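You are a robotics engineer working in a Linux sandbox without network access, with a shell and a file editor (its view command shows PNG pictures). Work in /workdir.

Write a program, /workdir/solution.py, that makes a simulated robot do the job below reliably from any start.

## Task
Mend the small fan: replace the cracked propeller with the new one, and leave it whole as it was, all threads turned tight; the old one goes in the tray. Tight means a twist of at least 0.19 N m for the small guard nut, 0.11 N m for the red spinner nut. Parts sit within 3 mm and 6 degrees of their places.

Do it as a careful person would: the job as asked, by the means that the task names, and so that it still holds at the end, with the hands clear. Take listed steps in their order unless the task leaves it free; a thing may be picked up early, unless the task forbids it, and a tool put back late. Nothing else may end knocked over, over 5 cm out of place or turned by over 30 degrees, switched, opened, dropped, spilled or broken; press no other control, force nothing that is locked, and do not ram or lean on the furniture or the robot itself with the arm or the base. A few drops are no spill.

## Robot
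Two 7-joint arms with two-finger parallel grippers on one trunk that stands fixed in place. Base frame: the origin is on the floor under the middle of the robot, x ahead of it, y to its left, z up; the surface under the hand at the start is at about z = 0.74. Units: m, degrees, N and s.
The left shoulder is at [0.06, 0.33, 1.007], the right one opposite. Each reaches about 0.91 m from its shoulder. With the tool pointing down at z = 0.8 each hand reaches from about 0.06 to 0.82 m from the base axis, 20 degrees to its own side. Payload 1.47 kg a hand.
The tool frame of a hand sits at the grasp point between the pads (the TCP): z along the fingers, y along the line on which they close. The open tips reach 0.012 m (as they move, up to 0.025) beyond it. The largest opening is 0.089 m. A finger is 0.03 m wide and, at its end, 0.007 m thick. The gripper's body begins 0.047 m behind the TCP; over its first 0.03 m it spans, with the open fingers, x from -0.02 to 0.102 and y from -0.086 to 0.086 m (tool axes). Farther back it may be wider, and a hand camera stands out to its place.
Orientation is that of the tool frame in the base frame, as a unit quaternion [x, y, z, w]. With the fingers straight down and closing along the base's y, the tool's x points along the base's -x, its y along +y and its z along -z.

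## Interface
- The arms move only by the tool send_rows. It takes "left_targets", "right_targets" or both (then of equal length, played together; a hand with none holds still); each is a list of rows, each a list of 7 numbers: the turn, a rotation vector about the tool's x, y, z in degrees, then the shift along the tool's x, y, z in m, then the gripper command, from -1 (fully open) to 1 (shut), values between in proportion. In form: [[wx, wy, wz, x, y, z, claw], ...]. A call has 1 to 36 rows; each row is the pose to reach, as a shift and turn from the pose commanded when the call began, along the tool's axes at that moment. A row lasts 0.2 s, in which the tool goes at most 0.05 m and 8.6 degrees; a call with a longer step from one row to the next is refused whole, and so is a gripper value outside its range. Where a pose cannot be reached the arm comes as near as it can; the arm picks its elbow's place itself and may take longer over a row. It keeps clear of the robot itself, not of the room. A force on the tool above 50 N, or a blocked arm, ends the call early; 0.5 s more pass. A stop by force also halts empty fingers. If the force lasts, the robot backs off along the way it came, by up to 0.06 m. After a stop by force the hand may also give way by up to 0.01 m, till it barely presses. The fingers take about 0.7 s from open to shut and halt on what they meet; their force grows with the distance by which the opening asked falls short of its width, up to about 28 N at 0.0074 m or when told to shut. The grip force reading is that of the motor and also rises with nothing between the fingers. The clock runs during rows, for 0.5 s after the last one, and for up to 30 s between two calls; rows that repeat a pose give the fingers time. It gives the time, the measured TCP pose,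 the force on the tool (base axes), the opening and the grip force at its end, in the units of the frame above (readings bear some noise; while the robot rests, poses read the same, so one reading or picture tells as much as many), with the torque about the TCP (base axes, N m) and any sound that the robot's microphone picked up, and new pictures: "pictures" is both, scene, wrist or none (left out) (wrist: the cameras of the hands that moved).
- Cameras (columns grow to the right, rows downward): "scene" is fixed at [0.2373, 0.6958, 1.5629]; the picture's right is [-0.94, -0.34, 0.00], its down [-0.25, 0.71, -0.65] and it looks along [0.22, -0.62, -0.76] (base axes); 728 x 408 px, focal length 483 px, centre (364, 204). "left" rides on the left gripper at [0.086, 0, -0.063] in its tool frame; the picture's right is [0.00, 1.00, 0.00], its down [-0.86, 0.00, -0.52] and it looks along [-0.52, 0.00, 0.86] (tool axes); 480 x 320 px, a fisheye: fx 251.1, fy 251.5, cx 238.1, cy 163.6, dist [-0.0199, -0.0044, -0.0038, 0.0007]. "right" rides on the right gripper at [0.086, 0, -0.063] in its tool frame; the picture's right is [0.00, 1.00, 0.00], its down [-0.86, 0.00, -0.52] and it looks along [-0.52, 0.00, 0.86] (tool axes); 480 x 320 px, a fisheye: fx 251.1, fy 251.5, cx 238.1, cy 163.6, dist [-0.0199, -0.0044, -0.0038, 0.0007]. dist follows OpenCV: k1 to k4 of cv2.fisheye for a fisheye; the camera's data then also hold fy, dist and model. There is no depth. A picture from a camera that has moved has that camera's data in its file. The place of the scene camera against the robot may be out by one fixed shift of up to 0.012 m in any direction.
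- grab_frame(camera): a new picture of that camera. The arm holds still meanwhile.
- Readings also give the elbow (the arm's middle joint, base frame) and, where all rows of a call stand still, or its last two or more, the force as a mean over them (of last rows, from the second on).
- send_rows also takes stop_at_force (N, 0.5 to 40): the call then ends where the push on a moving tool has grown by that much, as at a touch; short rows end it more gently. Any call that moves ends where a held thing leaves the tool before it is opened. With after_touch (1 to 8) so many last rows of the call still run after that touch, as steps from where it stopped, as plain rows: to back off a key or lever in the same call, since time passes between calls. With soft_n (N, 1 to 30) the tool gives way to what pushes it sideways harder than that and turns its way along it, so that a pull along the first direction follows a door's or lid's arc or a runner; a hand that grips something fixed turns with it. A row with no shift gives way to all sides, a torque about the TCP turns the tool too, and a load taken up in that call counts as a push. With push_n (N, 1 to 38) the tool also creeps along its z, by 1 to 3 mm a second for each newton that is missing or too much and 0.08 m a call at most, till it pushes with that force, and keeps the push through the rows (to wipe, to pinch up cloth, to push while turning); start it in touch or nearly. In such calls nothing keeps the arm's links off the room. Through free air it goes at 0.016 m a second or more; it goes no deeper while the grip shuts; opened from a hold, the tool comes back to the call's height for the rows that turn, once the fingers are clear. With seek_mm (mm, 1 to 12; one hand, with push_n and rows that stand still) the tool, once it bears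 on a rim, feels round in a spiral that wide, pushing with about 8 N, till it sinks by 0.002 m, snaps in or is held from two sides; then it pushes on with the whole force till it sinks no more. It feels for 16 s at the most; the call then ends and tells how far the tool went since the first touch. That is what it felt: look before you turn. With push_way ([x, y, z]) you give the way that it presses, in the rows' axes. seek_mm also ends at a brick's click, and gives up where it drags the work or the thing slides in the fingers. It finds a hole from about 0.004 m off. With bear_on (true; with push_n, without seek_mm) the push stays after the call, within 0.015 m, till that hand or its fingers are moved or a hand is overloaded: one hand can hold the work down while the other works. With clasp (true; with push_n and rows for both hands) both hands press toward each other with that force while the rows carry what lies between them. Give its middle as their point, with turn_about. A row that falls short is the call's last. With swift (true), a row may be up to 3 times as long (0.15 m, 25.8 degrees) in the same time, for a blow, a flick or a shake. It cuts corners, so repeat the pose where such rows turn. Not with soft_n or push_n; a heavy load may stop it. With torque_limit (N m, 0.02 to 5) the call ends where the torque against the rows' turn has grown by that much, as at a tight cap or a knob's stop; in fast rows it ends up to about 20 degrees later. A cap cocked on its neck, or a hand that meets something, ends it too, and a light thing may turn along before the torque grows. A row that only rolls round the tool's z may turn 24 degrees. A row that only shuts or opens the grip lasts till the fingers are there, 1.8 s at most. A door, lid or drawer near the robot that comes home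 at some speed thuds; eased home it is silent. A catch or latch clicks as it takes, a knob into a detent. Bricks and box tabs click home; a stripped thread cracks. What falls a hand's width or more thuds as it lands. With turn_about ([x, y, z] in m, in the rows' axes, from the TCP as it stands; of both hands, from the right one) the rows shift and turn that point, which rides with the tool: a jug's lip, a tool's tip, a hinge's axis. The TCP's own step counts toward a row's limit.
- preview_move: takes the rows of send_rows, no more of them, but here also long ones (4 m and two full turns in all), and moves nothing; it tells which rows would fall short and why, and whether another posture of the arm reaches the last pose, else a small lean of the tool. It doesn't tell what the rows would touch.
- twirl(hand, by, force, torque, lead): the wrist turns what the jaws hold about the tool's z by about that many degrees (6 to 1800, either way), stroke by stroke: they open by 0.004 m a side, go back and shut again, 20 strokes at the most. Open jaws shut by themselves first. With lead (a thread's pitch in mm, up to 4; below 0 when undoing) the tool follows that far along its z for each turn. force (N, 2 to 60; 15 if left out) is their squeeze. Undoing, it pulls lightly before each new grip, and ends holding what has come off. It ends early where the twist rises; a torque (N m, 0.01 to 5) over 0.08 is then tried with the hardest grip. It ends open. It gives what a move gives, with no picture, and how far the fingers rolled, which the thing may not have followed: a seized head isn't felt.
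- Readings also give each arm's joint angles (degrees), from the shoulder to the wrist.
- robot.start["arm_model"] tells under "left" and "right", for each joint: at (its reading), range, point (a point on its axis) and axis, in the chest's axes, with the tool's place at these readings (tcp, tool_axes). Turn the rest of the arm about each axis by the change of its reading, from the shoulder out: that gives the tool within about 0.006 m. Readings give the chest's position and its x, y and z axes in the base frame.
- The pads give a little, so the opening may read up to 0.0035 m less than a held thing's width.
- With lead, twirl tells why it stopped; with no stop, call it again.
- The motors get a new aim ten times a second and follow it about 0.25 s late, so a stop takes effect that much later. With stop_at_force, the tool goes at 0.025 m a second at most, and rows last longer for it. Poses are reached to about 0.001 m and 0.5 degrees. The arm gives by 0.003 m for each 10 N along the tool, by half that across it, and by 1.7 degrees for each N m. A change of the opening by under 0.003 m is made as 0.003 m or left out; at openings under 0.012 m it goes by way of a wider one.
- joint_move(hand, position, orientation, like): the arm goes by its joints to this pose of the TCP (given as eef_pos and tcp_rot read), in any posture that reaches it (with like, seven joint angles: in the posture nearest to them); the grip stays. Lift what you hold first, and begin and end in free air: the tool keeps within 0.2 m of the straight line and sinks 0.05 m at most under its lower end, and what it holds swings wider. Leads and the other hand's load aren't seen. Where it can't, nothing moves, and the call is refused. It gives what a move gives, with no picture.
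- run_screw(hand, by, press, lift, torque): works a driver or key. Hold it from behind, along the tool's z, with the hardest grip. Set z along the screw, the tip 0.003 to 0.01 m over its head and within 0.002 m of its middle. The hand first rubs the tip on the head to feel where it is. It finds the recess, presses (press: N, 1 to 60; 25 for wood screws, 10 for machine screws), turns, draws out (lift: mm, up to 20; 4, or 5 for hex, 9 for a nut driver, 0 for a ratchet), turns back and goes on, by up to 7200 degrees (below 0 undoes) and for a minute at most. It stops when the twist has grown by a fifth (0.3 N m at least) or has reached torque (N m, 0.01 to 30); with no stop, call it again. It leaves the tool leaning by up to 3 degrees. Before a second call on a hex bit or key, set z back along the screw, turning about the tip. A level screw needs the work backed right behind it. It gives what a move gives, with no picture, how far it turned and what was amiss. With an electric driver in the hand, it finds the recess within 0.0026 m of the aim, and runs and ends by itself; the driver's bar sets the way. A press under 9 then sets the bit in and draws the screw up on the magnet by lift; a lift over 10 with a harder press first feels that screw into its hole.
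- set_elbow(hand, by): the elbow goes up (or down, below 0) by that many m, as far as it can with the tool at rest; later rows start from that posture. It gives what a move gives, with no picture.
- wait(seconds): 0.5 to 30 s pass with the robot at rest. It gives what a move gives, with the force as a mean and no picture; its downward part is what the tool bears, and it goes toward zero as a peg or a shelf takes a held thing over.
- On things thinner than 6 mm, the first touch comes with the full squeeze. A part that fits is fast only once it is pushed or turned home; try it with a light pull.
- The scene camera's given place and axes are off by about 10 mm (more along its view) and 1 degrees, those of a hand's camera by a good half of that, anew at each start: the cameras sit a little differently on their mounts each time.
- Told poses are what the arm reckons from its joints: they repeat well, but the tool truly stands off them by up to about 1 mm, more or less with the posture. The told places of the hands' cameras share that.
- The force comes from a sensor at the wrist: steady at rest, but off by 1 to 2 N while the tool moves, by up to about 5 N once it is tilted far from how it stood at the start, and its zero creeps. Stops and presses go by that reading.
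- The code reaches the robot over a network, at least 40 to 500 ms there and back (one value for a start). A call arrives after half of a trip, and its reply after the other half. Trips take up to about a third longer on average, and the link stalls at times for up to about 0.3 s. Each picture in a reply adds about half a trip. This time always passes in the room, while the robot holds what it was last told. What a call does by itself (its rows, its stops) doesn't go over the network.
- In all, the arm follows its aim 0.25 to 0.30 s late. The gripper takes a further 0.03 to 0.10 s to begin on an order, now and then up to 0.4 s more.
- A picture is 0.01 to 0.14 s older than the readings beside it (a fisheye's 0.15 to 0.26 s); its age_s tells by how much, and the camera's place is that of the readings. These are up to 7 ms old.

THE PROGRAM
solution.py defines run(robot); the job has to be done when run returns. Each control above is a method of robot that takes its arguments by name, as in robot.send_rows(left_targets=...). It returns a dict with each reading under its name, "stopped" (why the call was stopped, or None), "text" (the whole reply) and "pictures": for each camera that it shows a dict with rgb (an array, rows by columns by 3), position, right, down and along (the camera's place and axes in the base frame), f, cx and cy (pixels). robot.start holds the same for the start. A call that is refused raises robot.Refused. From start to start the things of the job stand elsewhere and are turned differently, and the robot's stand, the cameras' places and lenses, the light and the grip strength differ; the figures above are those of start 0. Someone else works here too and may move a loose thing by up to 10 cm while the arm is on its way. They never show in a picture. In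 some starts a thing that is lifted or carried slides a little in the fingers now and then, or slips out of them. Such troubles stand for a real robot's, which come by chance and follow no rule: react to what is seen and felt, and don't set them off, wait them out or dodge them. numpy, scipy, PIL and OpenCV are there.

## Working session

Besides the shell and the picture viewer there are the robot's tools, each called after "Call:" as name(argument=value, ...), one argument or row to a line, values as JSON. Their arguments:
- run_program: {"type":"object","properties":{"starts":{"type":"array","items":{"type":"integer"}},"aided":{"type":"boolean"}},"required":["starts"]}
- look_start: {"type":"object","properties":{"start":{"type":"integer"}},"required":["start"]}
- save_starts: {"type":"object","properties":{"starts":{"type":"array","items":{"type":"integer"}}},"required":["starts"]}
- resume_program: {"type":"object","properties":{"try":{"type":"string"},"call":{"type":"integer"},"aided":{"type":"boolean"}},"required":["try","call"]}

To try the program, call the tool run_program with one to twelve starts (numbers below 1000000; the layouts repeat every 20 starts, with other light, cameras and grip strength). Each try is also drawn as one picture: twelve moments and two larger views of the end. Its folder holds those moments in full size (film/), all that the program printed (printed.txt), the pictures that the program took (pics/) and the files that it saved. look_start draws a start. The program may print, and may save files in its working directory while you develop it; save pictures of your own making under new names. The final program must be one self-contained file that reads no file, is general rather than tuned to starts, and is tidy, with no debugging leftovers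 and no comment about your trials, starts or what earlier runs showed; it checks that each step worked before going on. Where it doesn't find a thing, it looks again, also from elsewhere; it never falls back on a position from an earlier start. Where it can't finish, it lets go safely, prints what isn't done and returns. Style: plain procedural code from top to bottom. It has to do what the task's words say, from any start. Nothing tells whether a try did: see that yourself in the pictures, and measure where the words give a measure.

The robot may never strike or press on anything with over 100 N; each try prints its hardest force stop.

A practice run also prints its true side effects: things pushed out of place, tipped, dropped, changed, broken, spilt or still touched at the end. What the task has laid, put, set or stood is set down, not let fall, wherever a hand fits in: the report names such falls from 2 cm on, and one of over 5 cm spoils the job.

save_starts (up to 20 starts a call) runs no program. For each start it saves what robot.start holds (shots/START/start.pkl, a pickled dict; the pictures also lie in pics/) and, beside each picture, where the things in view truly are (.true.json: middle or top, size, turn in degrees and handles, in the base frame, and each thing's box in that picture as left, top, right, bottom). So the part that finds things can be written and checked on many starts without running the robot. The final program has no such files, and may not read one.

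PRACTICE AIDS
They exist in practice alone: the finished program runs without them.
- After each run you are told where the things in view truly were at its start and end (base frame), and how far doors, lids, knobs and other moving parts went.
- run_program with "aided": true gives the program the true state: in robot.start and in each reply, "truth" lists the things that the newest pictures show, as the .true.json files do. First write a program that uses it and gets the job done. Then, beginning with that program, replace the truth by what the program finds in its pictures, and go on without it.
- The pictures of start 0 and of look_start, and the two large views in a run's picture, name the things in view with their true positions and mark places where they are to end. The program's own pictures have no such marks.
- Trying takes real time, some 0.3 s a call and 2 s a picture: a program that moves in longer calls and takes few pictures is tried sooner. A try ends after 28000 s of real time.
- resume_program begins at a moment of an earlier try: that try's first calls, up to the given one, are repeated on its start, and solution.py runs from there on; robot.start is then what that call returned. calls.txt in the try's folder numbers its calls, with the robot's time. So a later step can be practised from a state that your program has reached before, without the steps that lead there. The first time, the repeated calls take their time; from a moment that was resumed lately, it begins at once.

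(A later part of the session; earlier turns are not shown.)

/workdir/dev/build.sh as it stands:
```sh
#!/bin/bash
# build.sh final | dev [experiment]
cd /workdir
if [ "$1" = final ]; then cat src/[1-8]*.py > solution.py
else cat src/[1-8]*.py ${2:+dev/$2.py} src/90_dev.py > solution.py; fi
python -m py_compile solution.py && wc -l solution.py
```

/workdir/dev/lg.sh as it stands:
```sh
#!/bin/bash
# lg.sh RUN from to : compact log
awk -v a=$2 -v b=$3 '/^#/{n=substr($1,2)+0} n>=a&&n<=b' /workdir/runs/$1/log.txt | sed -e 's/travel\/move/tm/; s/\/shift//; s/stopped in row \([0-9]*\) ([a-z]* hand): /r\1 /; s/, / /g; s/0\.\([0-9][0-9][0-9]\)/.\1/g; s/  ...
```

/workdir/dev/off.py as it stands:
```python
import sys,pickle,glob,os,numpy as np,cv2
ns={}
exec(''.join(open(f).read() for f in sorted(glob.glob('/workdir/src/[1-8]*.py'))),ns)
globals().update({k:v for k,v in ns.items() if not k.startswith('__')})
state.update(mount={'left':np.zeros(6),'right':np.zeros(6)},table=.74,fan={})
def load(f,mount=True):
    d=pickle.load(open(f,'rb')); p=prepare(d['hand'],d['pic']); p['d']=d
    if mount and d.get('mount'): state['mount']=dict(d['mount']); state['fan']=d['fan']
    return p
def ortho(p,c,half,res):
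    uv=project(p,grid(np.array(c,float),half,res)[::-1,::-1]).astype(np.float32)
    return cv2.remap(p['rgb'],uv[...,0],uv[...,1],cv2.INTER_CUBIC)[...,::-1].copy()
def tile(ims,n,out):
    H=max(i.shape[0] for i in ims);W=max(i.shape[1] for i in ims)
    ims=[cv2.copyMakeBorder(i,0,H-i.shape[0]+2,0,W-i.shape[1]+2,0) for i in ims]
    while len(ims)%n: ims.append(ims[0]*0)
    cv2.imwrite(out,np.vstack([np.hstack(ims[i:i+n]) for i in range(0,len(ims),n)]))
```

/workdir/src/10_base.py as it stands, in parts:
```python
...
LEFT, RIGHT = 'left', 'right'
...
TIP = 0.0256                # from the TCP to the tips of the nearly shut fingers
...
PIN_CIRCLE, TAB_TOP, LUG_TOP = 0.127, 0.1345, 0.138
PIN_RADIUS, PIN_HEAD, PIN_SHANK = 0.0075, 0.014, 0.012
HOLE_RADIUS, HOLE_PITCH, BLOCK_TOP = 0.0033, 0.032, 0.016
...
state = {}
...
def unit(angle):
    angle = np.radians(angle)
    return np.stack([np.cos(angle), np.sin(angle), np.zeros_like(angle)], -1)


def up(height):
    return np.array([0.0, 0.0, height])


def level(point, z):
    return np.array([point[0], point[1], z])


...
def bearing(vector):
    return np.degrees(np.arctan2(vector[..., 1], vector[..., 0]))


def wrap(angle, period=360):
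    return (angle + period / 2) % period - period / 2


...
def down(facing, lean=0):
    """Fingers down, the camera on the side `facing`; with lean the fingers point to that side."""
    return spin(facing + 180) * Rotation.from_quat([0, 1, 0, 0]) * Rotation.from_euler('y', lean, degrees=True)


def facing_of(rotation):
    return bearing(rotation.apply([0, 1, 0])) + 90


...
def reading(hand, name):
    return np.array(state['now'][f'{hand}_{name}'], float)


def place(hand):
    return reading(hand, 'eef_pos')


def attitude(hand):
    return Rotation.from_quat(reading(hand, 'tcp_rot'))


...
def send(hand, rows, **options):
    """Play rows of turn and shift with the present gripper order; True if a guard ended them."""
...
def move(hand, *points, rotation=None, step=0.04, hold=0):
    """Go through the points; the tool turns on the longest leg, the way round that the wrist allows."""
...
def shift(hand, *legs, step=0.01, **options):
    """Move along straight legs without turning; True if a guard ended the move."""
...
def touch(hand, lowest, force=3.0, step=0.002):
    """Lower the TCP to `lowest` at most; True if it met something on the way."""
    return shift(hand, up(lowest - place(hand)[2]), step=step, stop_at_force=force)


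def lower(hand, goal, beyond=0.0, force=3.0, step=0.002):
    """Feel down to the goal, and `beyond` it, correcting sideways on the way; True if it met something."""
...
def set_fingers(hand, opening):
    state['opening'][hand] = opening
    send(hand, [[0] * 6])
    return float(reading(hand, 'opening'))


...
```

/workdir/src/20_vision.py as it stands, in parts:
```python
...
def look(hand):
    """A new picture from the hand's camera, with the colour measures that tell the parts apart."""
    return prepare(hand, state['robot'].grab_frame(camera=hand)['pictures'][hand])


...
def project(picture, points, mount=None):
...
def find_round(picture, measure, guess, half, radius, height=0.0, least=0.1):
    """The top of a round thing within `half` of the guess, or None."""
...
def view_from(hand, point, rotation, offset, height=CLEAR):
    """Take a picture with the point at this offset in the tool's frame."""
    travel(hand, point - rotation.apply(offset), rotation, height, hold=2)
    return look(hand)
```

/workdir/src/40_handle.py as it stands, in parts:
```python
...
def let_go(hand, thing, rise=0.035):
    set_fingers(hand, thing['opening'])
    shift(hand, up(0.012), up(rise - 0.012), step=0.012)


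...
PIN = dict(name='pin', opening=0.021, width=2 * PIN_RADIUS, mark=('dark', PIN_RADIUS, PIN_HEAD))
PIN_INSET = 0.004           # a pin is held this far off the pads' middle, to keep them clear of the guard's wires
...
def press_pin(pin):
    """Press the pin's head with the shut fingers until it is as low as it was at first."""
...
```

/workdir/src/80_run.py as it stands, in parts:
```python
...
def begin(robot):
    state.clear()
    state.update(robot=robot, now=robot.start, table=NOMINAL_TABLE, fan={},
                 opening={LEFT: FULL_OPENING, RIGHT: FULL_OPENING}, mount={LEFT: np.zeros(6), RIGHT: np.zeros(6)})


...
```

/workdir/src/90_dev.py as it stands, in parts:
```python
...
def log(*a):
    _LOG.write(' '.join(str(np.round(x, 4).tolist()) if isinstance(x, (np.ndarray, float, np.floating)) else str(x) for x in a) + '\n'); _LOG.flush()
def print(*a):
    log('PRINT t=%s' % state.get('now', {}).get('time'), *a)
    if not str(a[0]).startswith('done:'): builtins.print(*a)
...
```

```bash
cd /workdir && grep -E "fit_pin" runs/016_start20/log.txt | grep -E "touch|feel_into" | sed -e 's/\/shift//; s/\/<genexpr>//; s/, / /g; s/0\.\([0-9][0-9][0-9]\)/.\1/g; s/ Tz.*w / w /; s/J [-0-9 ]*//; s/fit_pin\///; s/stopped in row \([0-9]*\) ([a-z]* hand): /r\1 /' | cut -c1-170; grep -E "probe" runs/016_start25/log.txt | sed -e 's/.*fac \([-0-9.]*\).*Tz \([-0-9.]*\).*/\1:\2/' | tr '\n' ' '; dev/lg.sh 016_start25 290 311 170 | grep -v "reach" | sed 's/\/<genexpr>//; s/J [-0-9 ]*//'
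```

```text
#318 t911.1 R insert_pin/feel_into/lower  p [.3896 -.1818 .9171] fac -120.1 tilt 0.1 F [0.3 -0.1 0.8] w .0147 
#319 t914.4 R insert_pin/feel_into/lower  p [.3891 -.1831 .9082] fac -120.1 tilt 0.2 F [0.7 0.2 -0.6] w 12 (right hand): TOUCH']
#320 t919.3 R touch  p [.3892 -.1832 .9017] fac -120.1 tilt 0.1 F [-0.6 -0.2 2.3] w 21 (right hand): TOUCH']
#325 t930.3 R press_pin/touch  p [0.39 -.1838 .9127] fac -120.1 tilt 0.1 F [0.2 -0.4 2.1] w 25 (right hand): TOUCH']
#327 t934.1 R press_pin/touch  p [.3894 -.1839 .9126] fac -120.1 tilt 0.1 F [0.2 0.0 1.8] w 9 (right hand): TOUCH']
#344 t965.3 R insert_pin/feel_into/lower  p [.3894 .0455 .9166] fac 120.2 tilt 0.4 F [0.3 -0.3 1.6] w .0147 
#345 t968.6 R insert_pin/feel_into/lower  p [.389 .0452 .9081] fac 120.2 tilt 0.4 F [0.3 -0.1 2.2] w 12 (right hand): TOUCH']
#346 t973.9 R touch  p [.3889 .0453 .9013] fac 120.0 tilt 0.2 F [0.8 0.0 2.2] w 23 (right hand): TOUCH']
#351 t985.2 R press_pin/touch  p [.3895 .0457 .9128] fac 120.0 tilt 0.1 F [0.3 -0.5 2.0] w 28 (right hand): TOUCH']
#353 t989.0 R press_pin/touch  p [.3892 .0448 .9128] fac 120.0 tilt 0.1 F [0.2 -0.4 1.9] w 9 (right hand): TOUCH']
#369 t1015.8 R insert_pin/feel_into/lower  p [.5861 -.0694 .9164] fac -0.1 tilt 0.4 F [0.4 0.0 1.6] w .0147 
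#370 t1018.7 R insert_pin/feel_into/lower  p [.5854 -.0691 .9089] fac -0.1 tilt 0.4 F [0.1 -0.1 1.4] w 11 (right hand): TOUCH']
#371 t1024.4 R touch  p [.5856 -.0689 .9013] fac -0.1 tilt 0.3 F [0.0 -0.4 2.2] w 23 (right hand): TOUCH']
#376 t1036.0 R press_pin/touch  p [.5867 -.0691 .9124] fac 0.0 tilt 0.2 F [0.2 -0.4 2.0] w 30 (right hand): TOUCH']
#378 t1039.6 R press_pin/touch  p [.5858 -.0692 .9124] fac 0.0 tilt 0.1 F [0.5 -0.2 1.8] w 8 (right hand): TOUCH']
65.3:-0.02 65.1:0.22 64.7:0.33 64.1:0.33 63.5:0.31 62.9:0.33 62.3:0.39 62.3:0.6 62.3:0.48 62.3:0.52 -48.8:-0.01 -49.1:0.19 -49.8:0.19 -50.6:0.16 -51.2:0.2 -51.4:0.19 -52.2:0.17 -52.8:0.18 -53.5:0.19 -54.3:0.17 -54.5:0.2 -55.0:0.29 -55.3:0.32 -55.5:0.23 -55.5:0.06 #290 pic p048 left pick/look
#291 t829.9 L carry/tm p [.5533 .0299 1.0056] fac -60.1 tilt 0.2 F [0.0 -0.2 -1.4] Tz 0.01 w .0396 
#292 t831.4 L carry/tm p [.5547 .033 .9608] fac -60.0 tilt 0.3 F [0.3 -0.1 -1.4] Tz 0.0 w .0396 
#293 pic p049 left has_slid/look
PRINT t=831.4 done: slid False
#294 t833.6 L lower p [.5545 .0315 .9461] fac -59.9 tilt 0.3 F [0.1 -0.6 -0.6] Tz 0.07 w .0396 
#295 t835.2 L lower p [.5544 .0313 .9429] fac -59.6 tilt 0.3 F [-0.2 -1.4 0.5] Tz 0.26 w .0396 ['r5 TOUCH']
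PRINT t=835.2 done: guard short by .0023
#296 t836.4 L let_go/set_fingers p [.555 .0321 .9427] fac -60.1 tilt 0.3 F [0.1 -0.3 0.3] Tz 0.01 w 0.05 
#297 t837.7 L let_go p [.5544 .0326 .978] fac -60.1 tilt 0.3 F [0.5 -0.4 0.1] Tz 0.01 w 0.05 
#298 t839.0 L feel_height/set_fingers p [.5545 .0326 .9778] fac -60.1 tilt 0.3 F [0.5 -0.3 0.1] Tz 0.01 w 0.0 
#299 t839.9 L feel_height/move p [.5538 .0307 .9683] fac -60.1 tilt 0.3 F [0.3 -0.5 0.3] Tz 0.01 w 0.0 
#300 t841.4 L feel_height/lower p [.5541 .0311 .9592] fac -60.1 tilt 0.3 F [0.4 0.0 0.1] Tz 0.01 w 0.0 
#301 t843.3 L feel_height/lower p [.5544 .0309 .9541] fac -60.1 tilt 0.3 F [0.1 -0.3 0.2] Tz 0.01 w 0.0 ['r6 TOUCH']
#302 t844.5 L feel_height p [.5536 .0304 .9835] fac -60.1 tilt 0.3 F [0.3 0.1 0.0] Tz 0.01 w 0.0 
PRINT t=844.5 done: guard proud by -.0002
#305 t849.6 R fit_pin/grip_pin/set_fingers p [.3001 -.5302 1.0886] fac -131.5 tilt 0.2 F [0.2 0.1 -0.6] Tz -0.01 w .0208 
#307 t855.7 R fit_pin/grip_pin/view_from/tm p [.3937 -.1816 .8481] fac -89.8 tilt 0.1 F [0.3 -0.2 -0.2] Tz 0.01 w .0208 
#308 pic p050 right fit_pin/grip_pin/view_from/look
#309 t857.3 R fit_pin/grip_pin/move p [.3938 -.2219 .8011] fac -90.4 tilt 0.3 F [0.0 -0.3 -0.2] Tz 0.01 w .0208 
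#310 t859.2 R fit_pin/grip_pin/lower p [.3932 -.2213 .7865] fac -90.3 tilt 0.3 F [0.3 -0.3 0.0] Tz 0.0 w .0208 
#311 t860.7 R fit_pin/grip_pin/lower p [.3948 -.2209 .7818] fac -90.3 tilt 0.3 F [0.4 -0.5 0.0] Tz 0.01 w .0208 
```

```bash
cd /workdir && cat > /tmp/a.py <<'E'
import sys; sys.path.insert(0,'/workdir/dev')
from off import *
ims=[]
for run in ('016_start25','016_start20'):
  for f in sorted(glob.glob(f'/workdir/runs/{run}/p*.pkl'))[-7:]:
    p=load(f)
    if 'fit_pin/insert_pin' not in p['d']['where']: continue
    fan=state['fan'][p['hand']]
    tcp=np.array(p['d']['r'][p['hand']+'_eef_pos']); 
    ang=round(bearing(tcp-fan)/120)*120
    c=fan+PIN_CIRCLE*unit(ang)+up(TAB_TOP)
    print(f,ang,c.round(4),find_round(p,'dark',c,0.006,HOLE_RADIUS))
    ims.append(ortho(p,c,0.018,0.0001))
tile(ims,4,'/tmp/a.png')
E
python /tmp/a.py
```

```text
/workdir/runs/016_start25/p051.pkl -120 [ 0.4907 -0.08    0.873 ] [ 0.49135944 -0.0806577   0.87299959]
/workdir/runs/016_start20/p051.pkl -120 [ 0.391  -0.1794  0.8732] [ 0.39182019 -0.17941564  0.87319737]
/workdir/runs/016_start20/p053.pkl 120 [0.391  0.0406 0.8732] [0.39109406 0.04103959 0.87319737]
/workdir/runs/016_start20/p055.pkl 0 [ 0.5815 -0.0694  0.8732] [ 0.58229795 -0.06865673  0.87319737]
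```

View /tmp/a.png

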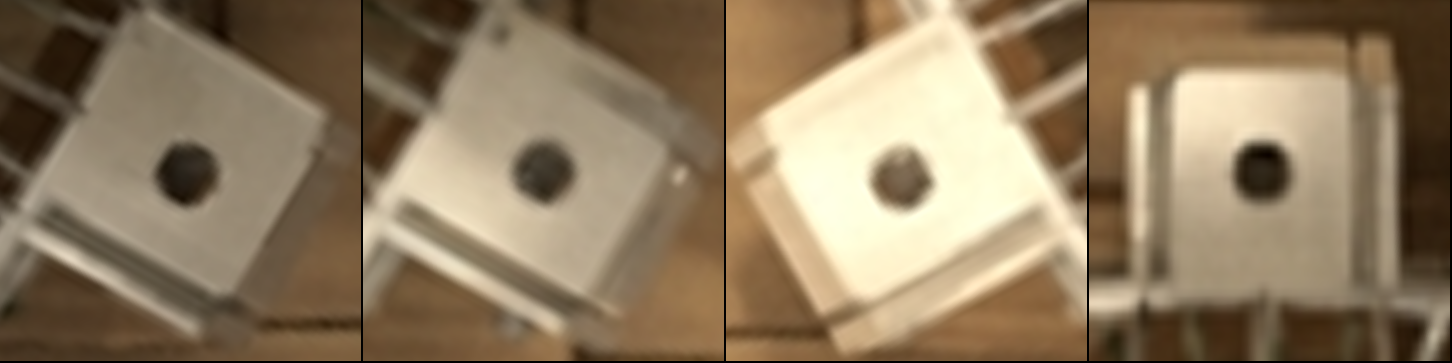

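```bash
cd /workdir && tail -3 runs/016_start25/calls.txt; cat > dev/x3.py <<'E'

def experiment(robot):
    begin(robot)
    state['opening']={LEFT:0.0,RIGHT:0.0}
    d=pickle.load(open('/workdir/runs/016_start25/p051.pkl','rb')) if False else None
    hand=RIGHT
    fan=np.array([.5545,.0300,.7385]); state['fan']={LEFT:fan,RIGHT:fan}
    top=fan+PIN_CIRCLE*unit(240)+up(.15)
    set_fingers(hand,0.06)
    for f,l in ((240,0),(150,0),(60,0)):
        view_from(hand,top,down(f,l),[0.02,0,0.05])
        log([t for t in state['truth'] if 'pin' in t['name'] or 'front' in t['name']])
E
dev/build.sh dev x3
```

```text
337 921.8 s send_rows
338 923.4 s send_rows
339 924.6 s send_rows
1051 solution.py
```

Call:
resume_program(
  try="016_start25",
  call=339,
  aided=true,
)

```text
start 25: the program ran to its end; ended at 946 s after 11 calls; force stops 0; side effects: none; picture: runs/017_start25/film.png
truly, at the start (base frame, m): new propeller middle [0.587, 0.399, 0.757], turned -84.0 degrees; small front guard middle [0.565, 0.03, 0.9], turned -90.0 degrees; small rear guard middle [0.565, 0.03, 0.855], turned -90.0 degrees; red spinner nut middle [0.555, 0.03, 0.9], turned -90.0 degrees; black guard pin middle [0.682, 0.03, 0.876], turned -90.0 degrees; black guard pin middle [0.491, 0.14, 0.876], turned -90.0 degrees; black guard pin middle [0.492, -0.08, 0.876], turned -90.0 degrees; cracked propeller middle [0.555, 0.02, 0.874], turned -90.0 degrees; guard scrap top [0.6, -0.248, 0.744], turned -93.0 degrees
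truly, at the end (base frame, m): new propeller middle [0.554, 0.021, 0.874], turned -94.0 degrees; small front guard middle [0.565, 0.031, 0.9], turned -90.0 degrees; small rear guard middle [0.565, 0.03, 0.855], turned -90.0 degrees; small guard nut middle [0.555, 0.03, 0.842], turned -90.0 degrees; red spinner nut middle [0.555, 0.03, 0.9], turned -61.0 degrees; black guard pin middle [0.394, -0.152, 0.757], turned -178.0 degrees; black guard pin middle [0.395, -0.186, 0.757], turned -120.0 degrees; black guard pin middle [0.493, -0.08, 0.88], turned -85.0 degrees; cracked propeller middle [0.586, -0.234, 0.761], turned 127.0 degrees; guard scrap top [0.6, -0.248, 0.744], turned -93.0 degrees; tray middle [0.6, -0.248, 0.755], turned -93.0 degrees; rubber cord bush middle [0.485, 0.72, 0.755], turned -90.0 degrees; red fibre washer middle [0.41, 0.78, 0.751], turned -90.0 degrees; yellow cross screwdriver middle [0.619, 0.725, 0.848], turned 83.0 degrees; leaflet middle [0.885, 0.084, 0.873], turned -89.0 degrees
```

```bash
cd /workdir; grep "^\[" runs/017_start25/log.txt | tail -1 | cut -c1-900; cat > /tmp/a.py <<'E'
import sys; sys.path.insert(0,'/workdir/dev')
from off import *
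ims=[]
for f in sorted(glob.glob(f'/workdir/runs/017_start25/p*.pkl')):
    p=load(f)
    u=project(p,np.array([.4915,-.08,.88])).astype(int)
    ims.append(cv2.resize(p['rgb'][max(0,u[1]-60):u[1]+60,u[0]-60:u[0]+60,::-1],None,fx=4,fy=4,interpolation=cv2.INTER_CUBIC))
tile(ims,4,'/tmp/a.png')
E
python /tmp/a.py
```

```text
[{'name': 'small front guard', 'centre': [0.565, 0.031, 0.9], 'size': [0.246, 0.254, 0.06], 'yaw': -90.0, 'tilt': 0, 'foot_top_z': [0.87, 0.93]}, {'name': 'red spinner nut', 'centre': [0.555, 0.03, 0.9], 'size': [0.029, 0.03, 0.018], 'yaw': -61.0, 'tilt': 0, 'foot_top_z': [0.891, 0.909]}, {'name': 'black guard pin', 'centre': [0.394, -0.152, 0.757], 'size': [0.015, 0.015, 0.026], 'yaw': -178.0, 'tilt': 0, 'foot_top_z': [0.744, 0.77]}, {'name': 'black guard pin', 'centre': [0.395, -0.186, 0.757], 'size': [0.015, 0.015, 0.026], 'yaw': -120.0, 'tilt': 0, 'foot_top_z': [0.744, 0.77]}, {'name': 'black guard pin', 'centre': [0.493, -0.08, 0.88], 'size': [0.015, 0.015, 0.026], 'yaw': -85.0, 'tilt': 7, 'foot_top_z': [0.867, 0.894]}]
```

View /tmp/a.png

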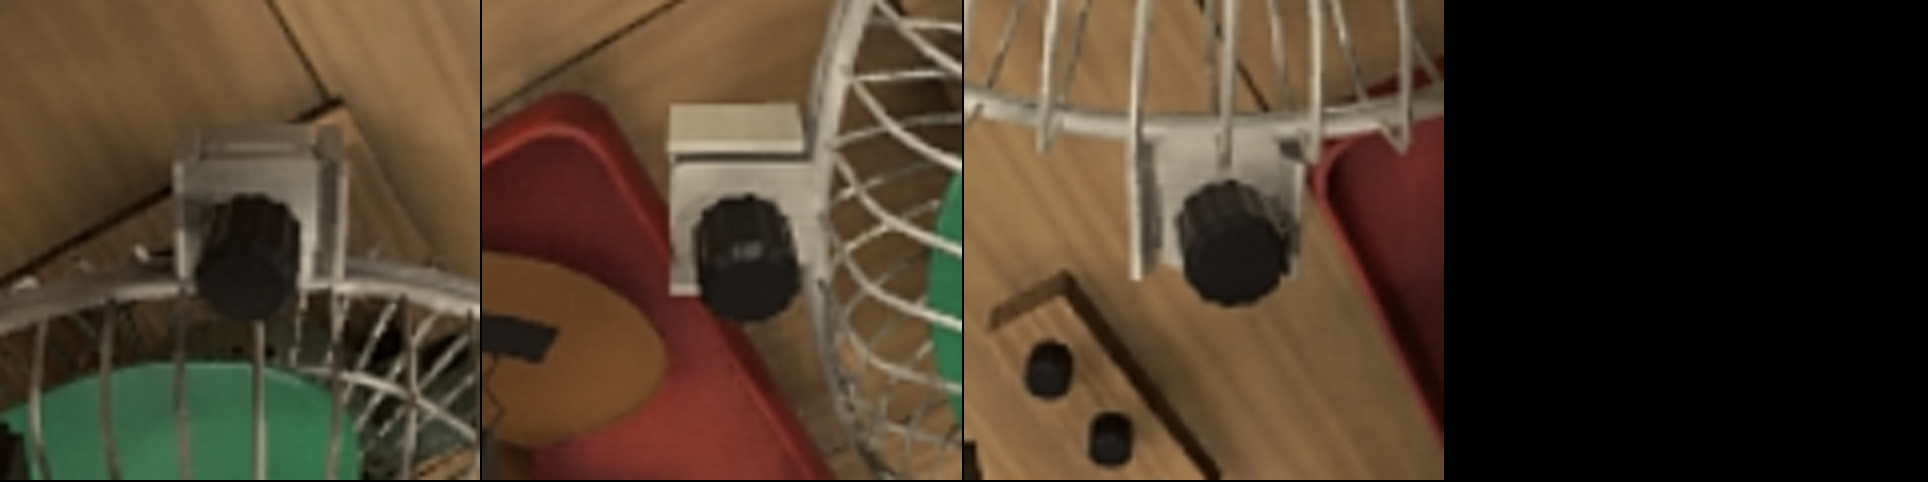

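```bash
cd /workdir && python - <<'E'
import pickle,numpy as np
d=pickle.load(open('/workdir/runs/016_start25/p051.pkl','rb'))
open('/workdir/dev/s25.py','w').write(f'''
def setup(robot):
    begin(robot)
    state['opening']={{LEFT:0.0,RIGHT:0.0}}
    state['mount']={{h:np.array(v) for h,v in {({k:v.tolist() for k,v in d['mount'].items()})}.items()}}
    state['fan']={{h:np.array(v) for h,v in {({k:v.tolist() for k,v in d['fan'].items()})}.items()}}
    state['table']=state['fan'][LEFT][2]; state['lugs']=np.array([0,120,240.])
def tr(tag,hand=RIGHT):
    look(hand)
    log('TRUTH',tag,[(t['name'][6:12],t['centre'],t['yaw'],t['tilt']) for t in state['truth'] if ('pin' in t['name'] and t['centre'][2]>.8) or 'front' in t['name']])
''')
E
cat dev/s25.py | cut -c1-250 | head -8; cat dev/s25.py > dev/x3.py; cat >> dev/x3.py <<'E'

def experiment(robot):
    setup(robot)
    hand=RIGHT; fan=state['fan'][hand]
    home=np.array([.4912,-.0797,fan[2]+TAB_TOP+PIN_HEAD])
    pin=dict(hand=hand,angle=240,lean=0,home=home)
    rot=down(240)
    set_fingers(hand,0.021)
    goal=home+PIN_INSET*unit(240)+up(TIP-0.009)
    move(hand,goal+up(.025),rotation=rot,hold=2)
    lower(hand,goal)
    set_fingers(hand,0)
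    send(hand,[[0]*6]*3)
    tr('gripped')
    let_go(hand,PIN,0.026)
    tr('released')
    try: press_pin(pin)
    except Trouble as e: log(e)
    tr('pressed')
    seen=find_round(view_from(hand, fan+PIN_CIRCLE*unit(120)+up(TAB_TOP), down(120), [0.03, 0, 0.085]), 'dark', fan+PIN_CIRCLE*unit(120)+up(TAB_TOP), 0.006, HOLE_RADIUS)
    log('hole120',seen)
E
dev/build.sh dev x3
```

```text
def setup(robot):
    begin(robot)
    state['opening']={LEFT:0.0,RIGHT:0.0}
    state['mount']={h:np.array(v) for h,v in {'left': [-0.007478678901812245, -0.002460417436326588, -0.003442312140790908, -0.010296849491811212, 0.007374029818755873, -0.006782885310878486], 'right': [-0.002464263702775141, -0.000743368092664663, -
    state['fan']={h:np.array(v) for h,v in {'right': [0.5542060696719446, 0.03001379496436576, 0.7384995885391823], 'left': [0.5539742741803838, 0.03092483449543684, 0.738707002886839]}.items()}
    state['table']=state['fan'][LEFT][2]; state['lugs']=np.array([0,120,240.])
def tr(tag,hand=RIGHT):
1070 solution.py
```

Call:
resume_program(
  try="016_start25",
  call=339,
  aided=true,
)

```text
start 25: the program ran to its end; ended at 983 s after 30 calls; force stops 0; side effects: none; picture: runs/018_start25/film.png
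truly, at the start (base frame, m): new propeller middle [0.587, 0.399, 0.757], turned -84.0 degrees; small front guard middle [0.565, 0.03, 0.9], turned -90.0 degrees; small rear guard middle [0.565, 0.03, 0.855], turned -90.0 degrees; red spinner nut middle [0.555, 0.03, 0.9], turned -90.0 degrees; black guard pin middle [0.682, 0.03, 0.876], turned -90.0 degrees; black guard pin middle [0.491, 0.14, 0.876], turned -90.0 degrees; black guard pin middle [0.492, -0.08, 0.876], turned -90.0 degrees; cracked propeller middle [0.555, 0.02, 0.874], turned -90.0 degrees; guard scrap top [0.6, -0.248, 0.744], turned -93.0 degrees
truly, at the end (base frame, m): new propeller middle [0.554, 0.021, 0.874], turned -94.0 degrees; small front guard middle [0.565, 0.031, 0.9], turned -90.0 degrees; small rear guard middle [0.565, 0.03, 0.855], turned -90.0 degrees; black guard pin middle [0.394, -0.152, 0.757], turned -178.0 degrees; black guard pin middle [0.395, -0.186, 0.757], turned -120.0 degrees; black guard pin middle [0.493, -0.08, 0.88], turned -84.0 degrees; cracked propeller middle [0.586, -0.234, 0.761], turned 127.0 degrees; leaflet middle [0.885, 0.084, 0.873], turned -89.0 degrees; rubber cord bush middle [0.485, 0.72, 0.755], turned -90.0 degrees; tray middle [0.6, -0.248, 0.755], turned -93.0 degrees; red fibre washer middle [0.41, 0.78, 0.751], turned -90.0 degrees; yellow cross screwdriver middle [0.619, 0.725, 0.848], turned 83.0 degrees
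```

```bash
cd /workdir; cat > dev/lg.sh <<'E'
#!/bin/bash
# lg.sh RUN from to [width]: compact log
awk -v a=$2 -v b=$3 '/^#/{n=substr($1,2)+0} n>=a&&n<=b' /workdir/runs/$1/log.txt | sed -e 's/travel\/move/tm/; s/\/shift//; s/\/<genexpr>//; s/stopped in row \([0-9]*\) ([a-z]* hand): /r\1 /; s/, / /g; s/0\.\([0-9][0-9][0-9]\)/.\1/g; s/  / /g; s/ J [-0-9]* [-0-9]* [-0-9]* [-0-9]*//; s/ t[0-9.]* / /; s/set_fingers/sf/' | cut -c1-${4:-200}
E
dev/lg.sh $(ls runs | tail -1) 0 99 200
```

```text
#1 R sf p [.5006 -.0813 .9401] fac -120.5 tilt 2.9 F [0.1 -0.2 -0.1] Tz 0.0 w .0208 
#2 R move p [.4888 -.0828 .9292] fac -120.0 tilt 0.4 F [0.2 -0.5 -0.2] Tz 0.01 w .0208 
#3 R lower p [.4891 -.0836 .9078] fac -120.0 tilt 0.4 F [0.1 -0.3 0.1] Tz 0.01 w .0208 
#4 R lower p [.4895 -.0834 .9041] fac -120.0 tilt 0.4 F [0.2 -0.3 -0.1] Tz 0.0 w .0208 
#5 R sf p [.4897 -.0834 .9046] fac -120.0 tilt 0.5 F [0.3 0.1 1.1] Tz 0.01 w .0148 
#6 R  p [.4897 -.0834 .9046] fac -120.0 tilt 0.4 F [0.4 0.3 1.5] Tz 0.0 w .0148 
#7 pic p001 right tr/look
TRUTH gripped [('front ' [.565 .031 0.9] -90.0 0) ('inner ' [.555 0.03 0.9] -61.0 0) ('guard ' [.492 -.079 .881] -85.0 4)]
#8 R let_go/sf p [.4896 -.0828 .9041] fac -120.0 tilt 0.5 F [0.2 -0.4 0.1] Tz -0.01 w .0208 
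#9 R let_go p [.4894 -.083 .9298] fac -120.0 tilt 0.4 F [0.3 -0.3 0.0] Tz -0.01 w .0208 
#10 pic p002 right tr/look
TRUTH released [('front ' [.565 .031 0.9] -90.0 0) ('inner ' [.555 0.03 0.9] -61.0 0) ('guard ' [.492 -.079 .881] -85.0 4)]
#11 R press_pin/sf p [.4895 -.083 .9299] fac -120.0 tilt 0.4 F [0.5 -0.5 -0.2] Tz -0.01 w 0.0 
#12 R press_pin/move p [.4896 -.0827 .9266] fac -120.0 tilt 0.3 F [0.3 -0.2 0.2] Tz 0.0 w 0.0 
#13 R press_pin/touch p [.4921 -.0815 .9176] fac -120.0 tilt 1.0 F [-1.5 -1.2 2.0] Tz 0.01 w 0.0 ['r26 TOUCH']
#14 R press_pin p [.4927 -.0809 .9226] fac -120.0 tilt 1.0 F [0.5 -0.3 -0.3] Tz 0.0 w 0.0 
#15 R press_pin/touch p [.4928 -.0809 .9179] fac -120.0 tilt 1.0 F [0.1 -0.8 0.7] Tz 0.0 w 0.0 ['r9 TOUCH']
#16 R press_pin/touch p [.4964 -.0805 .9173] fac -120.3 tilt 1.8 F [-2.1 -1.3 3.6] Tz 0.01 w 0.0 ['r22 TOUCH']
#17 R press_pin p [.497 -.0798 .9221] fac -120.1 tilt 2.0 F [0.2 -0.5 0.2] Tz -0.01 w 0.0 
#18 R press_pin/touch p [.4973 -.0798 .9178] fac -120.3 tilt 1.9 F [-0.1 -0.6 1.1] Tz -0.01 w 0.0 ['r8 TOUCH']
#19 R press_pin/touch p [0.5 -.0802 .9161] fac -120.1 tilt 2.6 F [-7.9 -7.0 31.1] Tz 0.07 w 0.0 
#20 R press_pin p [.5001 -.0803 .9162] fac -120.3 tilt 2.5 F [-3.9 -4.2 21.6] Tz 0.04 w 0.0 
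#21 R press_pin/touch p [0.5 -.0806 .9175] fac -120.3 tilt 2.4 F [-1.2 -1.3 3.2] Tz 0.0 w 0.0 ['r3 TOUCH']
#22 R press_pin/touch p [.5004 -.0805 .9158] fac -120.1 tilt 2.8 F [-14.9 -9.6 35.7] Tz 0.09 w 0.0 
#23 R press_pin p [.5005 -.0806 .9158] fac -120.0 tilt 2.5 F [-10.7 -7.1 26.1] Tz 0.09 w 0.0 
#24 R press_pin/touch p [.5005 -.0807 .9172] fac -120.3 tilt 2.4 F [-0.9 -1.1 3.6] Tz -0.01 w 0.0 ['r4 TOUCH']
#25 R press_pin p [.4998 -.0809 .9404] fac -120.1 tilt 2.5 F [0.4 -0.3 -0.2] Tz 0.01 w 0.0 
a pin did not go home
#26 pic p003 right tr/look
TRUTH pressed [('front ' [.565 .031 0.9] -90.0 0) ('guard ' [.493 -0.08 0.88] -84.0 7)]
#27 R view_from/tm p [.5034 .0378 .9888] fac 25.4 tilt 1.3 F [0.5 -0.2 0.0] Tz -0.01 w 0.0 
#28 R view_from/tm p [.506 .1142 .9888] fac 119.7 tilt 0.1 F [0.2 -0.5 0.0] Tz -0.01 w 0.0 
#29 R view_from/tm p [.5059 .113 .9574] fac 120.3 tilt 0.1 F [0.2 -0.2 -0.2] Tz 0.01 w 0.0 
#30 pic p004 right view_from/look
hole120 [.491 .1404 .873]
```

```bash
cd /workdir && grep -h "heard" runs/016_start2*/log.txt | sed 's/ p \[.*\] Tz.*J [-0-9 ]*/ /' | cut -c1-130; cat dev/s25.py > dev/x3.py; cat >> dev/x3.py <<'E'

def press(hand, force, lowest):
    zero = reading(hand, 'wrist_force')
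    total = np.zeros(3)
    for _ in range(14):
        push = reading(hand, 'wrist_force') - zero
        if push[2] > force or place(hand)[2] < lowest:
            break
        step = level(push * 0.0003, -0.0025)
        total += step
        send(hand, [[0, 0, 0, *attitude(hand).inv().apply(step)]] * 3)
    shift(hand, -total, step=0.004)

def experiment(robot):
    setup(robot)
    hand=RIGHT; fan=state['fan'][hand]
    home=np.array([.4912,-.0797,fan[2]+TAB_TOP+PIN_HEAD])
    pin=dict(hand=hand,angle=240,lean=0,home=home)
    rot=down(240)
    goal=home+PIN_INSET*unit(240)+up(TIP)
    set_fingers(hand,0)
    move(hand,goal+up(.012),rotation=rot,hold=2)
    touch(hand,goal[2]-.002)
    press(hand,32,goal[2])
    tr('own press')
    # pull it out and set it in again
    set_fingers(hand,0.021)
    lower(hand,goal-up(.0105),0.003)
    set_fingers(hand,0)
    shift(hand,up(0.02),step=0.003)
    tr('pulled')
    touch(hand,goal[2]-.012)
    tr('touched')
    let_go(hand,PIN,0.026)
    tr('released')
    set_fingers(hand,0)
    touch(hand,goal[2]-.002)
    try:
        send(hand,[[0]*6]*20,push_n=30,soft_n=1)
    except Exception as e: log('EXC',e)
    shift(hand,up(0.02),step=0.003)
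    tr('soft press')
E
dev/build.sh dev x3
```

```text
#61 t105.5 R park_pin/shift/<genexpr>  ['heard: pop']
#81 t142.6 R park_pin/shift/<genexpr>  ['heard: pop']
#106 t194.1 R park_pin/shift/<genexpr>  ['heard: pop']
#320 t919.3 R fit_pin/touch/shift/<genexpr>  ['heard: snap', 'stopped in row 21 (right hand): TOUCH']
#351 t985.2 R fit_pin/press_pin/touch/shift/<genexpr>  ['heard: snap', 'stopped in row 28 (right hand): TOUCH']
#376 t1036.0 R fit_pin/press_pin/touch/shift/<genexpr>  ['heard: snap', 'stopped in row 30 (right hand): TOUCH']
#60 t93.6 L park_pin/shift/<genexpr>  ['heard: pop']
#83 t137.7 R park_pin/shift/<genexpr>  ['heard: pop']
#103 t172.3 R park_pin/shift/<genexpr>  ['heard: pop']
1091 solution.py
```

Call:
resume_program(
  try="016_start25",
  call=339,
  aided=true,
)

```text
start 25: the program ran to its end; ended at 966 s after 29 calls; force stops 0; side effects: guard pin3 is still touched; picture: runs/019_start25/film.png
truly, at the start (base frame, m): new propeller middle [0.587, 0.399, 0.757], turned -84.0 degrees; small front guard middle [0.565, 0.03, 0.9], turned -90.0 degrees; small rear guard middle [0.565, 0.03, 0.855], turned -90.0 degrees; red spinner nut middle [0.555, 0.03, 0.9], turned -90.0 degrees; black guard pin middle [0.682, 0.03, 0.876], turned -90.0 degrees; black guard pin middle [0.491, 0.14, 0.876], turned -90.0 degrees; black guard pin middle [0.492, -0.08, 0.876], turned -90.0 degrees; cracked propeller middle [0.555, 0.02, 0.874], turned -90.0 degrees; guard scrap top [0.6, -0.248, 0.744], turned -93.0 degrees
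truly, at the end (base frame, m): new propeller middle [0.554, 0.021, 0.874], turned -94.0 degrees; small front guard middle [0.565, 0.03, 0.9], turned -90.0 degrees; small rear guard middle [0.565, 0.03, 0.855], turned -90.0 degrees; red spinner nut middle [0.555, 0.03, 0.9], turned -61.0 degrees; black guard pin middle [0.394, -0.152, 0.757], turned -178.0 degrees; black guard pin middle [0.395, -0.186, 0.757], turned -120.0 degrees; black guard pin middle [0.492, -0.08, 0.875], turned -86.0 degrees; cracked propeller middle [0.586, -0.234, 0.761], turned 127.0 degrees; guard scrap top [0.6, -0.248, 0.744], turned -93.0 degrees; tray middle [0.6, -0.248, 0.755], turned -93.0 degrees; rubber cord bush middle [0.485, 0.72, 0.755], turned -90.0 degrees; red fibre washer middle [0.41, 0.78, 0.751], turned -90.0 degrees; leaflet middle [0.885, 0.084, 0.873], turned -89.0 degrees; yellow cross screwdriver middle [0.619, 0.725, 0.848], turned 83.0 degrees
```

```bash
cd /workdir && dev/lg.sh $(ls runs | tail -1) 0 99 220 | grep -v "pic p0"
```

```text
#1 R sf p [.5005 -.0811 .9401] fac -120.5 tilt 2.9 F [0.4 -0.4 -0.2] Tz 0.0 w 0.0 
#2 R move p [.4893 -.0837 .9246] fac -120.0 tilt 0.5 F [0.2 -0.4 -0.1] Tz -0.01 w 0.0 
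#3 R touch p [.4896 -.0833 .9175] fac -120.0 tilt 0.5 F [0.1 -0.1 0.6] Tz 0.0 w 0.0 ['r6 TOUCH']
#4 R press p [.4894 -.0832 .9174] fac -120.0 tilt 0.4 F [-1.7 -1.0 5.1] Tz 0.0 w 0.0 
#5 R press p [.4895 -.0832 .9173] fac -120.0 tilt 0.3 F [-1.5 -0.5 7.9] Tz 0.0 w 0.0 
#6 R press p [.4891 -.083 .9172] fac -120.0 tilt 0.2 F [-0.7 -0.6 10.4] Tz 0.0 w 0.0 
#7 R press p [.4898 -.0828 .917] fac -120.0 tilt 0.3 F [-2.3 -0.6 14.7] Tz 0.01 w 0.0 
#8 R press p [0.49 -.0827 .917] fac -120.0 tilt 0.5 F [-2.1 -1.1 17.7] Tz 0.01 w 0.0 
#9 R press p [.4896 -.0826 .9165] fac -120.0 tilt 0.6 F [-1.3 -1.1 19.6] Tz 0.01 w 0.0 
#10 R press p [.4899 -.0822 .9164] fac -120.0 tilt 0.8 F [-2.1 -2.0 23.3] Tz 0.0 w 0.0 
#11 R press p [.487 -.0836 .9123] fac -119.9 tilt 0.5 F [-5.9 -2.3 23.1] Tz 0.03 w 0.0 ['heard: snap']
#12 R press p [.4895 -.0841 .9176] fac -120.0 tilt 0.5 F [0.5 -0.4 0.0] Tz 0.0 w 0.0 
TRUTH own press [('front ' [.565 0.03 0.9] -90.0 0) ('inner ' [.555 0.03 0.9] -61.0 0) ('guard ' [.492 -0.08 .875] -86.0 1)]
#14 R sf p [.4894 -.084 .9176] fac -120.0 tilt 0.5 F [0.5 -0.3 0.0] Tz -0.01 w .0208 
#15 R lower p [.4885 -.0829 .9071] fac -120.0 tilt 0.5 F [0.4 -0.4 0.0] Tz 0.0 w .0208 
#16 R lower p [.4901 -.0831 .9023] fac -120.0 tilt 0.5 F [-0.1 -0.4 0.4] Tz 0.0 w .0208 ['r5 TOUCH']
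#17 R sf p [0.49 -.083 .9024] fac -120.0 tilt 0.5 F [-0.2 -0.2 0.4] Tz 0.01 w .0148 
#18 R shift p [.4901 -.0829 .9224] fac -120.0 tilt 0.4 F [0.4 -0.2 0.0] Tz -0.01 w .0148 ['heard: pop']
TRUTH pulled [('front ' [.565 0.03 0.9] -90.0 0) ('inner ' [.555 0.03 0.9] -61.0 0) ('guard ' [.492 -.079 .895] -86.0 5)]
#20 R touch p [.4896 -.0831 .9133] fac -120.0 tilt 0.5 F [-0.2 -0.2 0.0] Tz 0.0 w .0148 ['r6 TOUCH']
TRUTH touched [('front ' [.565 0.03 0.9] -90.0 0) ('inner ' [.555 0.03 0.9] -61.0 0) ('guard ' [.491 -0.08 .886] -86.0 1)]
#22 R let_go/sf p [.4899 -.0833 .9136] fac -120.0 tilt 0.5 F [0.2 -0.4 0.1] Tz -0.01 w .0208 
#23 R let_go p [.4898 -.0829 .9393] fac -120.0 tilt 0.4 F [0.2 -0.5 -0.2] Tz -0.01 w .0208 
TRUTH released [('front ' [.565 0.03 0.9] -90.0 0) ('inner ' [.555 0.03 0.9] -61.0 0) ('guard ' [.492 -0.08 .886] -87.0 1)]
#25 R sf p [.4898 -.0829 .9393] fac -120.0 tilt 0.5 F [0.0 -0.5 -0.2] Tz -0.01 w 0.0 
#26 R touch p [.4901 -.0828 .9213] fac -120.0 tilt 0.5 F [0.1 -0.3 0.3] Tz 0.0 w 0.0 ['r12 TOUCH']
#27 R  p [.4896 -.0829 .9116] fac -119.9 tilt 1.1 F [-0.6 -0.4 30.1] Tz 0.0 w 0.0 ['heard: snap']
#28 R shift p [.4849 -.0859 .9124] fac -120.0 tilt 0.6 F [2.6 0.4 3.1] Tz 0.0 w 0.0 
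TRUTH soft press [('front ' [.565 0.03 0.9] -90.0 0) ('inner ' [.555 0.03 0.9] -61.0 0) ('guard ' [.492 -0.08 .875] -86.0 0)]
```

```bash
cd /workdir && cat > dev/inhand.py <<'E'
import sys; sys.path.insert(0,'/workdir/dev')
from off import *
for run in sys.argv[1:]:
  for f in sorted(glob.glob(f'/workdir/runs/{run}/p*.pkl')):
    d=pickle.load(open(f,'rb')); h=d['hand']; r=d['r']
    if not 0.01<r[h+'_opening']<0.047 or not d['truth'] or 'view_from' in d['where'] and 'insert' not in d['where']: continue
    tcp=np.array(r[h+'_eef_pos']); q=Rotation.from_quat(r[h+'_tcp_rot'])
    ts=[t for t in d['truth'] if 'centre' in t and 'rear' not in t['name'] and 'guard nut' not in t['name']]
    t=min(ts,key=lambda t:np.linalg.norm(np.array(t['centre'])-tcp))
    if np.linalg.norm(np.array(t['centre'])-tcp)>0.06: continue
    print(run[4:],f[-8:-4],h[0],d['where'][:18].ljust(18),t['name'][-9:],(q.inv().apply(np.array(t['centre'])-tcp)*1000).round(1),'yaw %.0f'%wrap(t['yaw']-facing_of(q)),'tilt',t['tilt'])
E
python dev/inhand.py 016_start20 016_start25 016_start47; python - <<'E'
import pickle
for r in ('016_start20','016_start25'):
  for n in (46,):
    d=pickle.load(open(f'/workdir/runs/{r}/p{n:03d}.pkl','rb')); print(d['where'],[(t['centre'],t['yaw']) for t in d['truth'] if 'front' in t['name']])
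E
grep -n -i "guard nut" runs/00[2-9]_start0/printed.txt | head -8 | cut -c1-250
```

```text
start20 p021 r park_pin/insert_pi guard pin [-4.7 -0.2 27. ] yaw -90 tilt 1
start20 p024 r park_pin/insert_pi guard pin [-4.6 -0.1 28.2] yaw 147 tilt 0
start20 p027 r park_pin/insert_pi guard pin [-4.9  0.3 26.6] yaw 30 tilt 1
start20 p033 l pick/look          inner nut [ 1.5  0.  41.3] yaw -30 tilt 0
start20 p035 r pick/look          inner nut [-1.9  0.6 16.3] yaw -123 tilt 0
start20 p041 l pick/look          propeller [-10.5  -0.2  29.4] yaw 176 tilt 0
start20 p042 l has_slid/look      propeller [-10.1  -0.8  29.6] yaw 176 tilt 0
start20 p044 r pick/look          inner nut [-3.  -0.7 16. ] yaw -126 tilt 0
start20 p045 r has_slid/look      inner nut [-3.3  0.2 16.1] yaw -126 tilt 1
start20 p048 l pick/look          ont guard [ 5.5 -8.9 41.2] yaw -30 tilt 0
start20 p049 l has_slid/look      ont guard [ 5.5 -8.5 41.3] yaw -30 tilt 1
start20 p051 r fit_pin/insert_pin guard pin [-4.3 -0.5 24.5] yaw 30 tilt 0
start20 p053 r fit_pin/insert_pin guard pin [-5.7  0.4 24. ] yaw -32 tilt 1
start20 p055 r fit_pin/insert_pin guard pin [-4.   0.4 22.6] yaw 112 tilt 0
start25 p021 l park_pin/insert_pi guard pin [-3.7  0.6 27.5] yaw -90 tilt 1
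start25 p024 r park_pin/insert_pi guard pin [-4.4 -0.1 26.6] yaw 150 tilt 1
start25 p027 r park_pin/insert_pi guard pin [-5.5  0.  27.8] yaw 32 tilt 6
start25 p033 l pick/look          inner nut [ 0.9 -0.4 40.8] yaw -30 tilt 0
start25 p035 r pick/look          inner nut [-0.8  0.3 16.3] yaw -126 tilt 0
start25 p041 l pick/look          propeller [-4.2  9.4 29.5] yaw -119 tilt 0
start25 p042 l has_slid/look      propeller [-5.4  9.  29.7] yaw -119 tilt 0
start25 p044 r pick/look          inner nut [-3.5  0.2 16. ] yaw -126 tilt 0
start25 p045 r has_slid/look      inner nut [-2.9 -0.4 16. ] yaw -126 tilt 1
start25 p048 l pick/look          ont guard [ 6.4 -8.5 40.6] yaw -31 tilt 0
start25 p049 l has_slid/look      ont guard [ 7.5 -8.6 40.8] yaw -31 tilt 0
start25 p051 r fit_pin/insert_pin guard pin [-3.7 -0.3 24.1] yaw 34 tilt 0
start47 p021 l park_pin/insert_pi guard pin [-5.1 -0.5 28.6] yaw -89 tilt 2
start47 p024 r park_pin/insert_pi guard pin [-4.5  0.  26.9] yaw 150 tilt 2
start47 p027 r park_pin/insert_pi guard pin [-4.3 -0.2 27.5] yaw 30 tilt 2
start47 p033 l pick/look          inner nut [ 1.  -0.3 41.3] yaw -29 tilt 0
start47 p035 r pick/look          inner nut [-2.   0.1 17. ] yaw -123 tilt 0
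view_from/look [([0.559, 0.448, 0.77], -90.0)]
view_from/look [([0.453, 0.271, 0.77], -94.0)]
runs/002_start0/printed.txt:1:[{'name': 'new propeller', 'centre': [0.4, 0.251, 0.757], 'size': [0.174, 0.185, 0.034], 'yaw': -138.0, 'tilt': 0, 'foot_top_z': [0.74, 0.774]}, {'name': 'small front guard', 'centre': [0.465, -0.07, 0.9], 'size': [0.246
runs/002_start0/printed.txt:4:{'stopped': None, 'text': 'taken', 'taken': '', 'truth': [{'name': 'new propeller', 'centre': [0.4, 0.251, 0.757], 'size': [0.174, 0.185, 0.034], 'yaw': -138.0, 'tilt': 0, 'foot_top_z': [0.74, 0.774]}, {'name': 'small fr
runs/004_start0/printed.txt:12:[{'name': 'new propeller', 'centre': [0.4, 0.251, 0.757], 'size': [0.174, 0.185, 0.034], 'yaw': -138.0, 'tilt': 0, 'foot_top_z': [0.74, 0.774]}, {'name': 'small front guard', 'centre': [0.465, -0.07, 0.9], 'size': [0.24
runs/008_start0/printed.txt:4:      T small guard nut [0.455, -0.07, 0.842] -90.0 0 [0.835, 0.849]
runs/008_start0/printed.txt:6:      T small guard nut [0.455, -0.07, 0.842] -95.0 0 [0.835, 0.849]
runs/008_start0/printed.txt:8:      T small guard nut [0.455, -0.07, 0.842] -100.0 0 [0.835, 0.849]
runs/008_start0/printed.txt:10:      T small guard nut [0.455, -0.07, 0.842] -105.0 0 [0.835, 0.849]
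runs/008_start0/printed.txt:12:      T small guard nut [0.455, -0.07, 0.842] -110.0 0 [0.835, 0.849]
```

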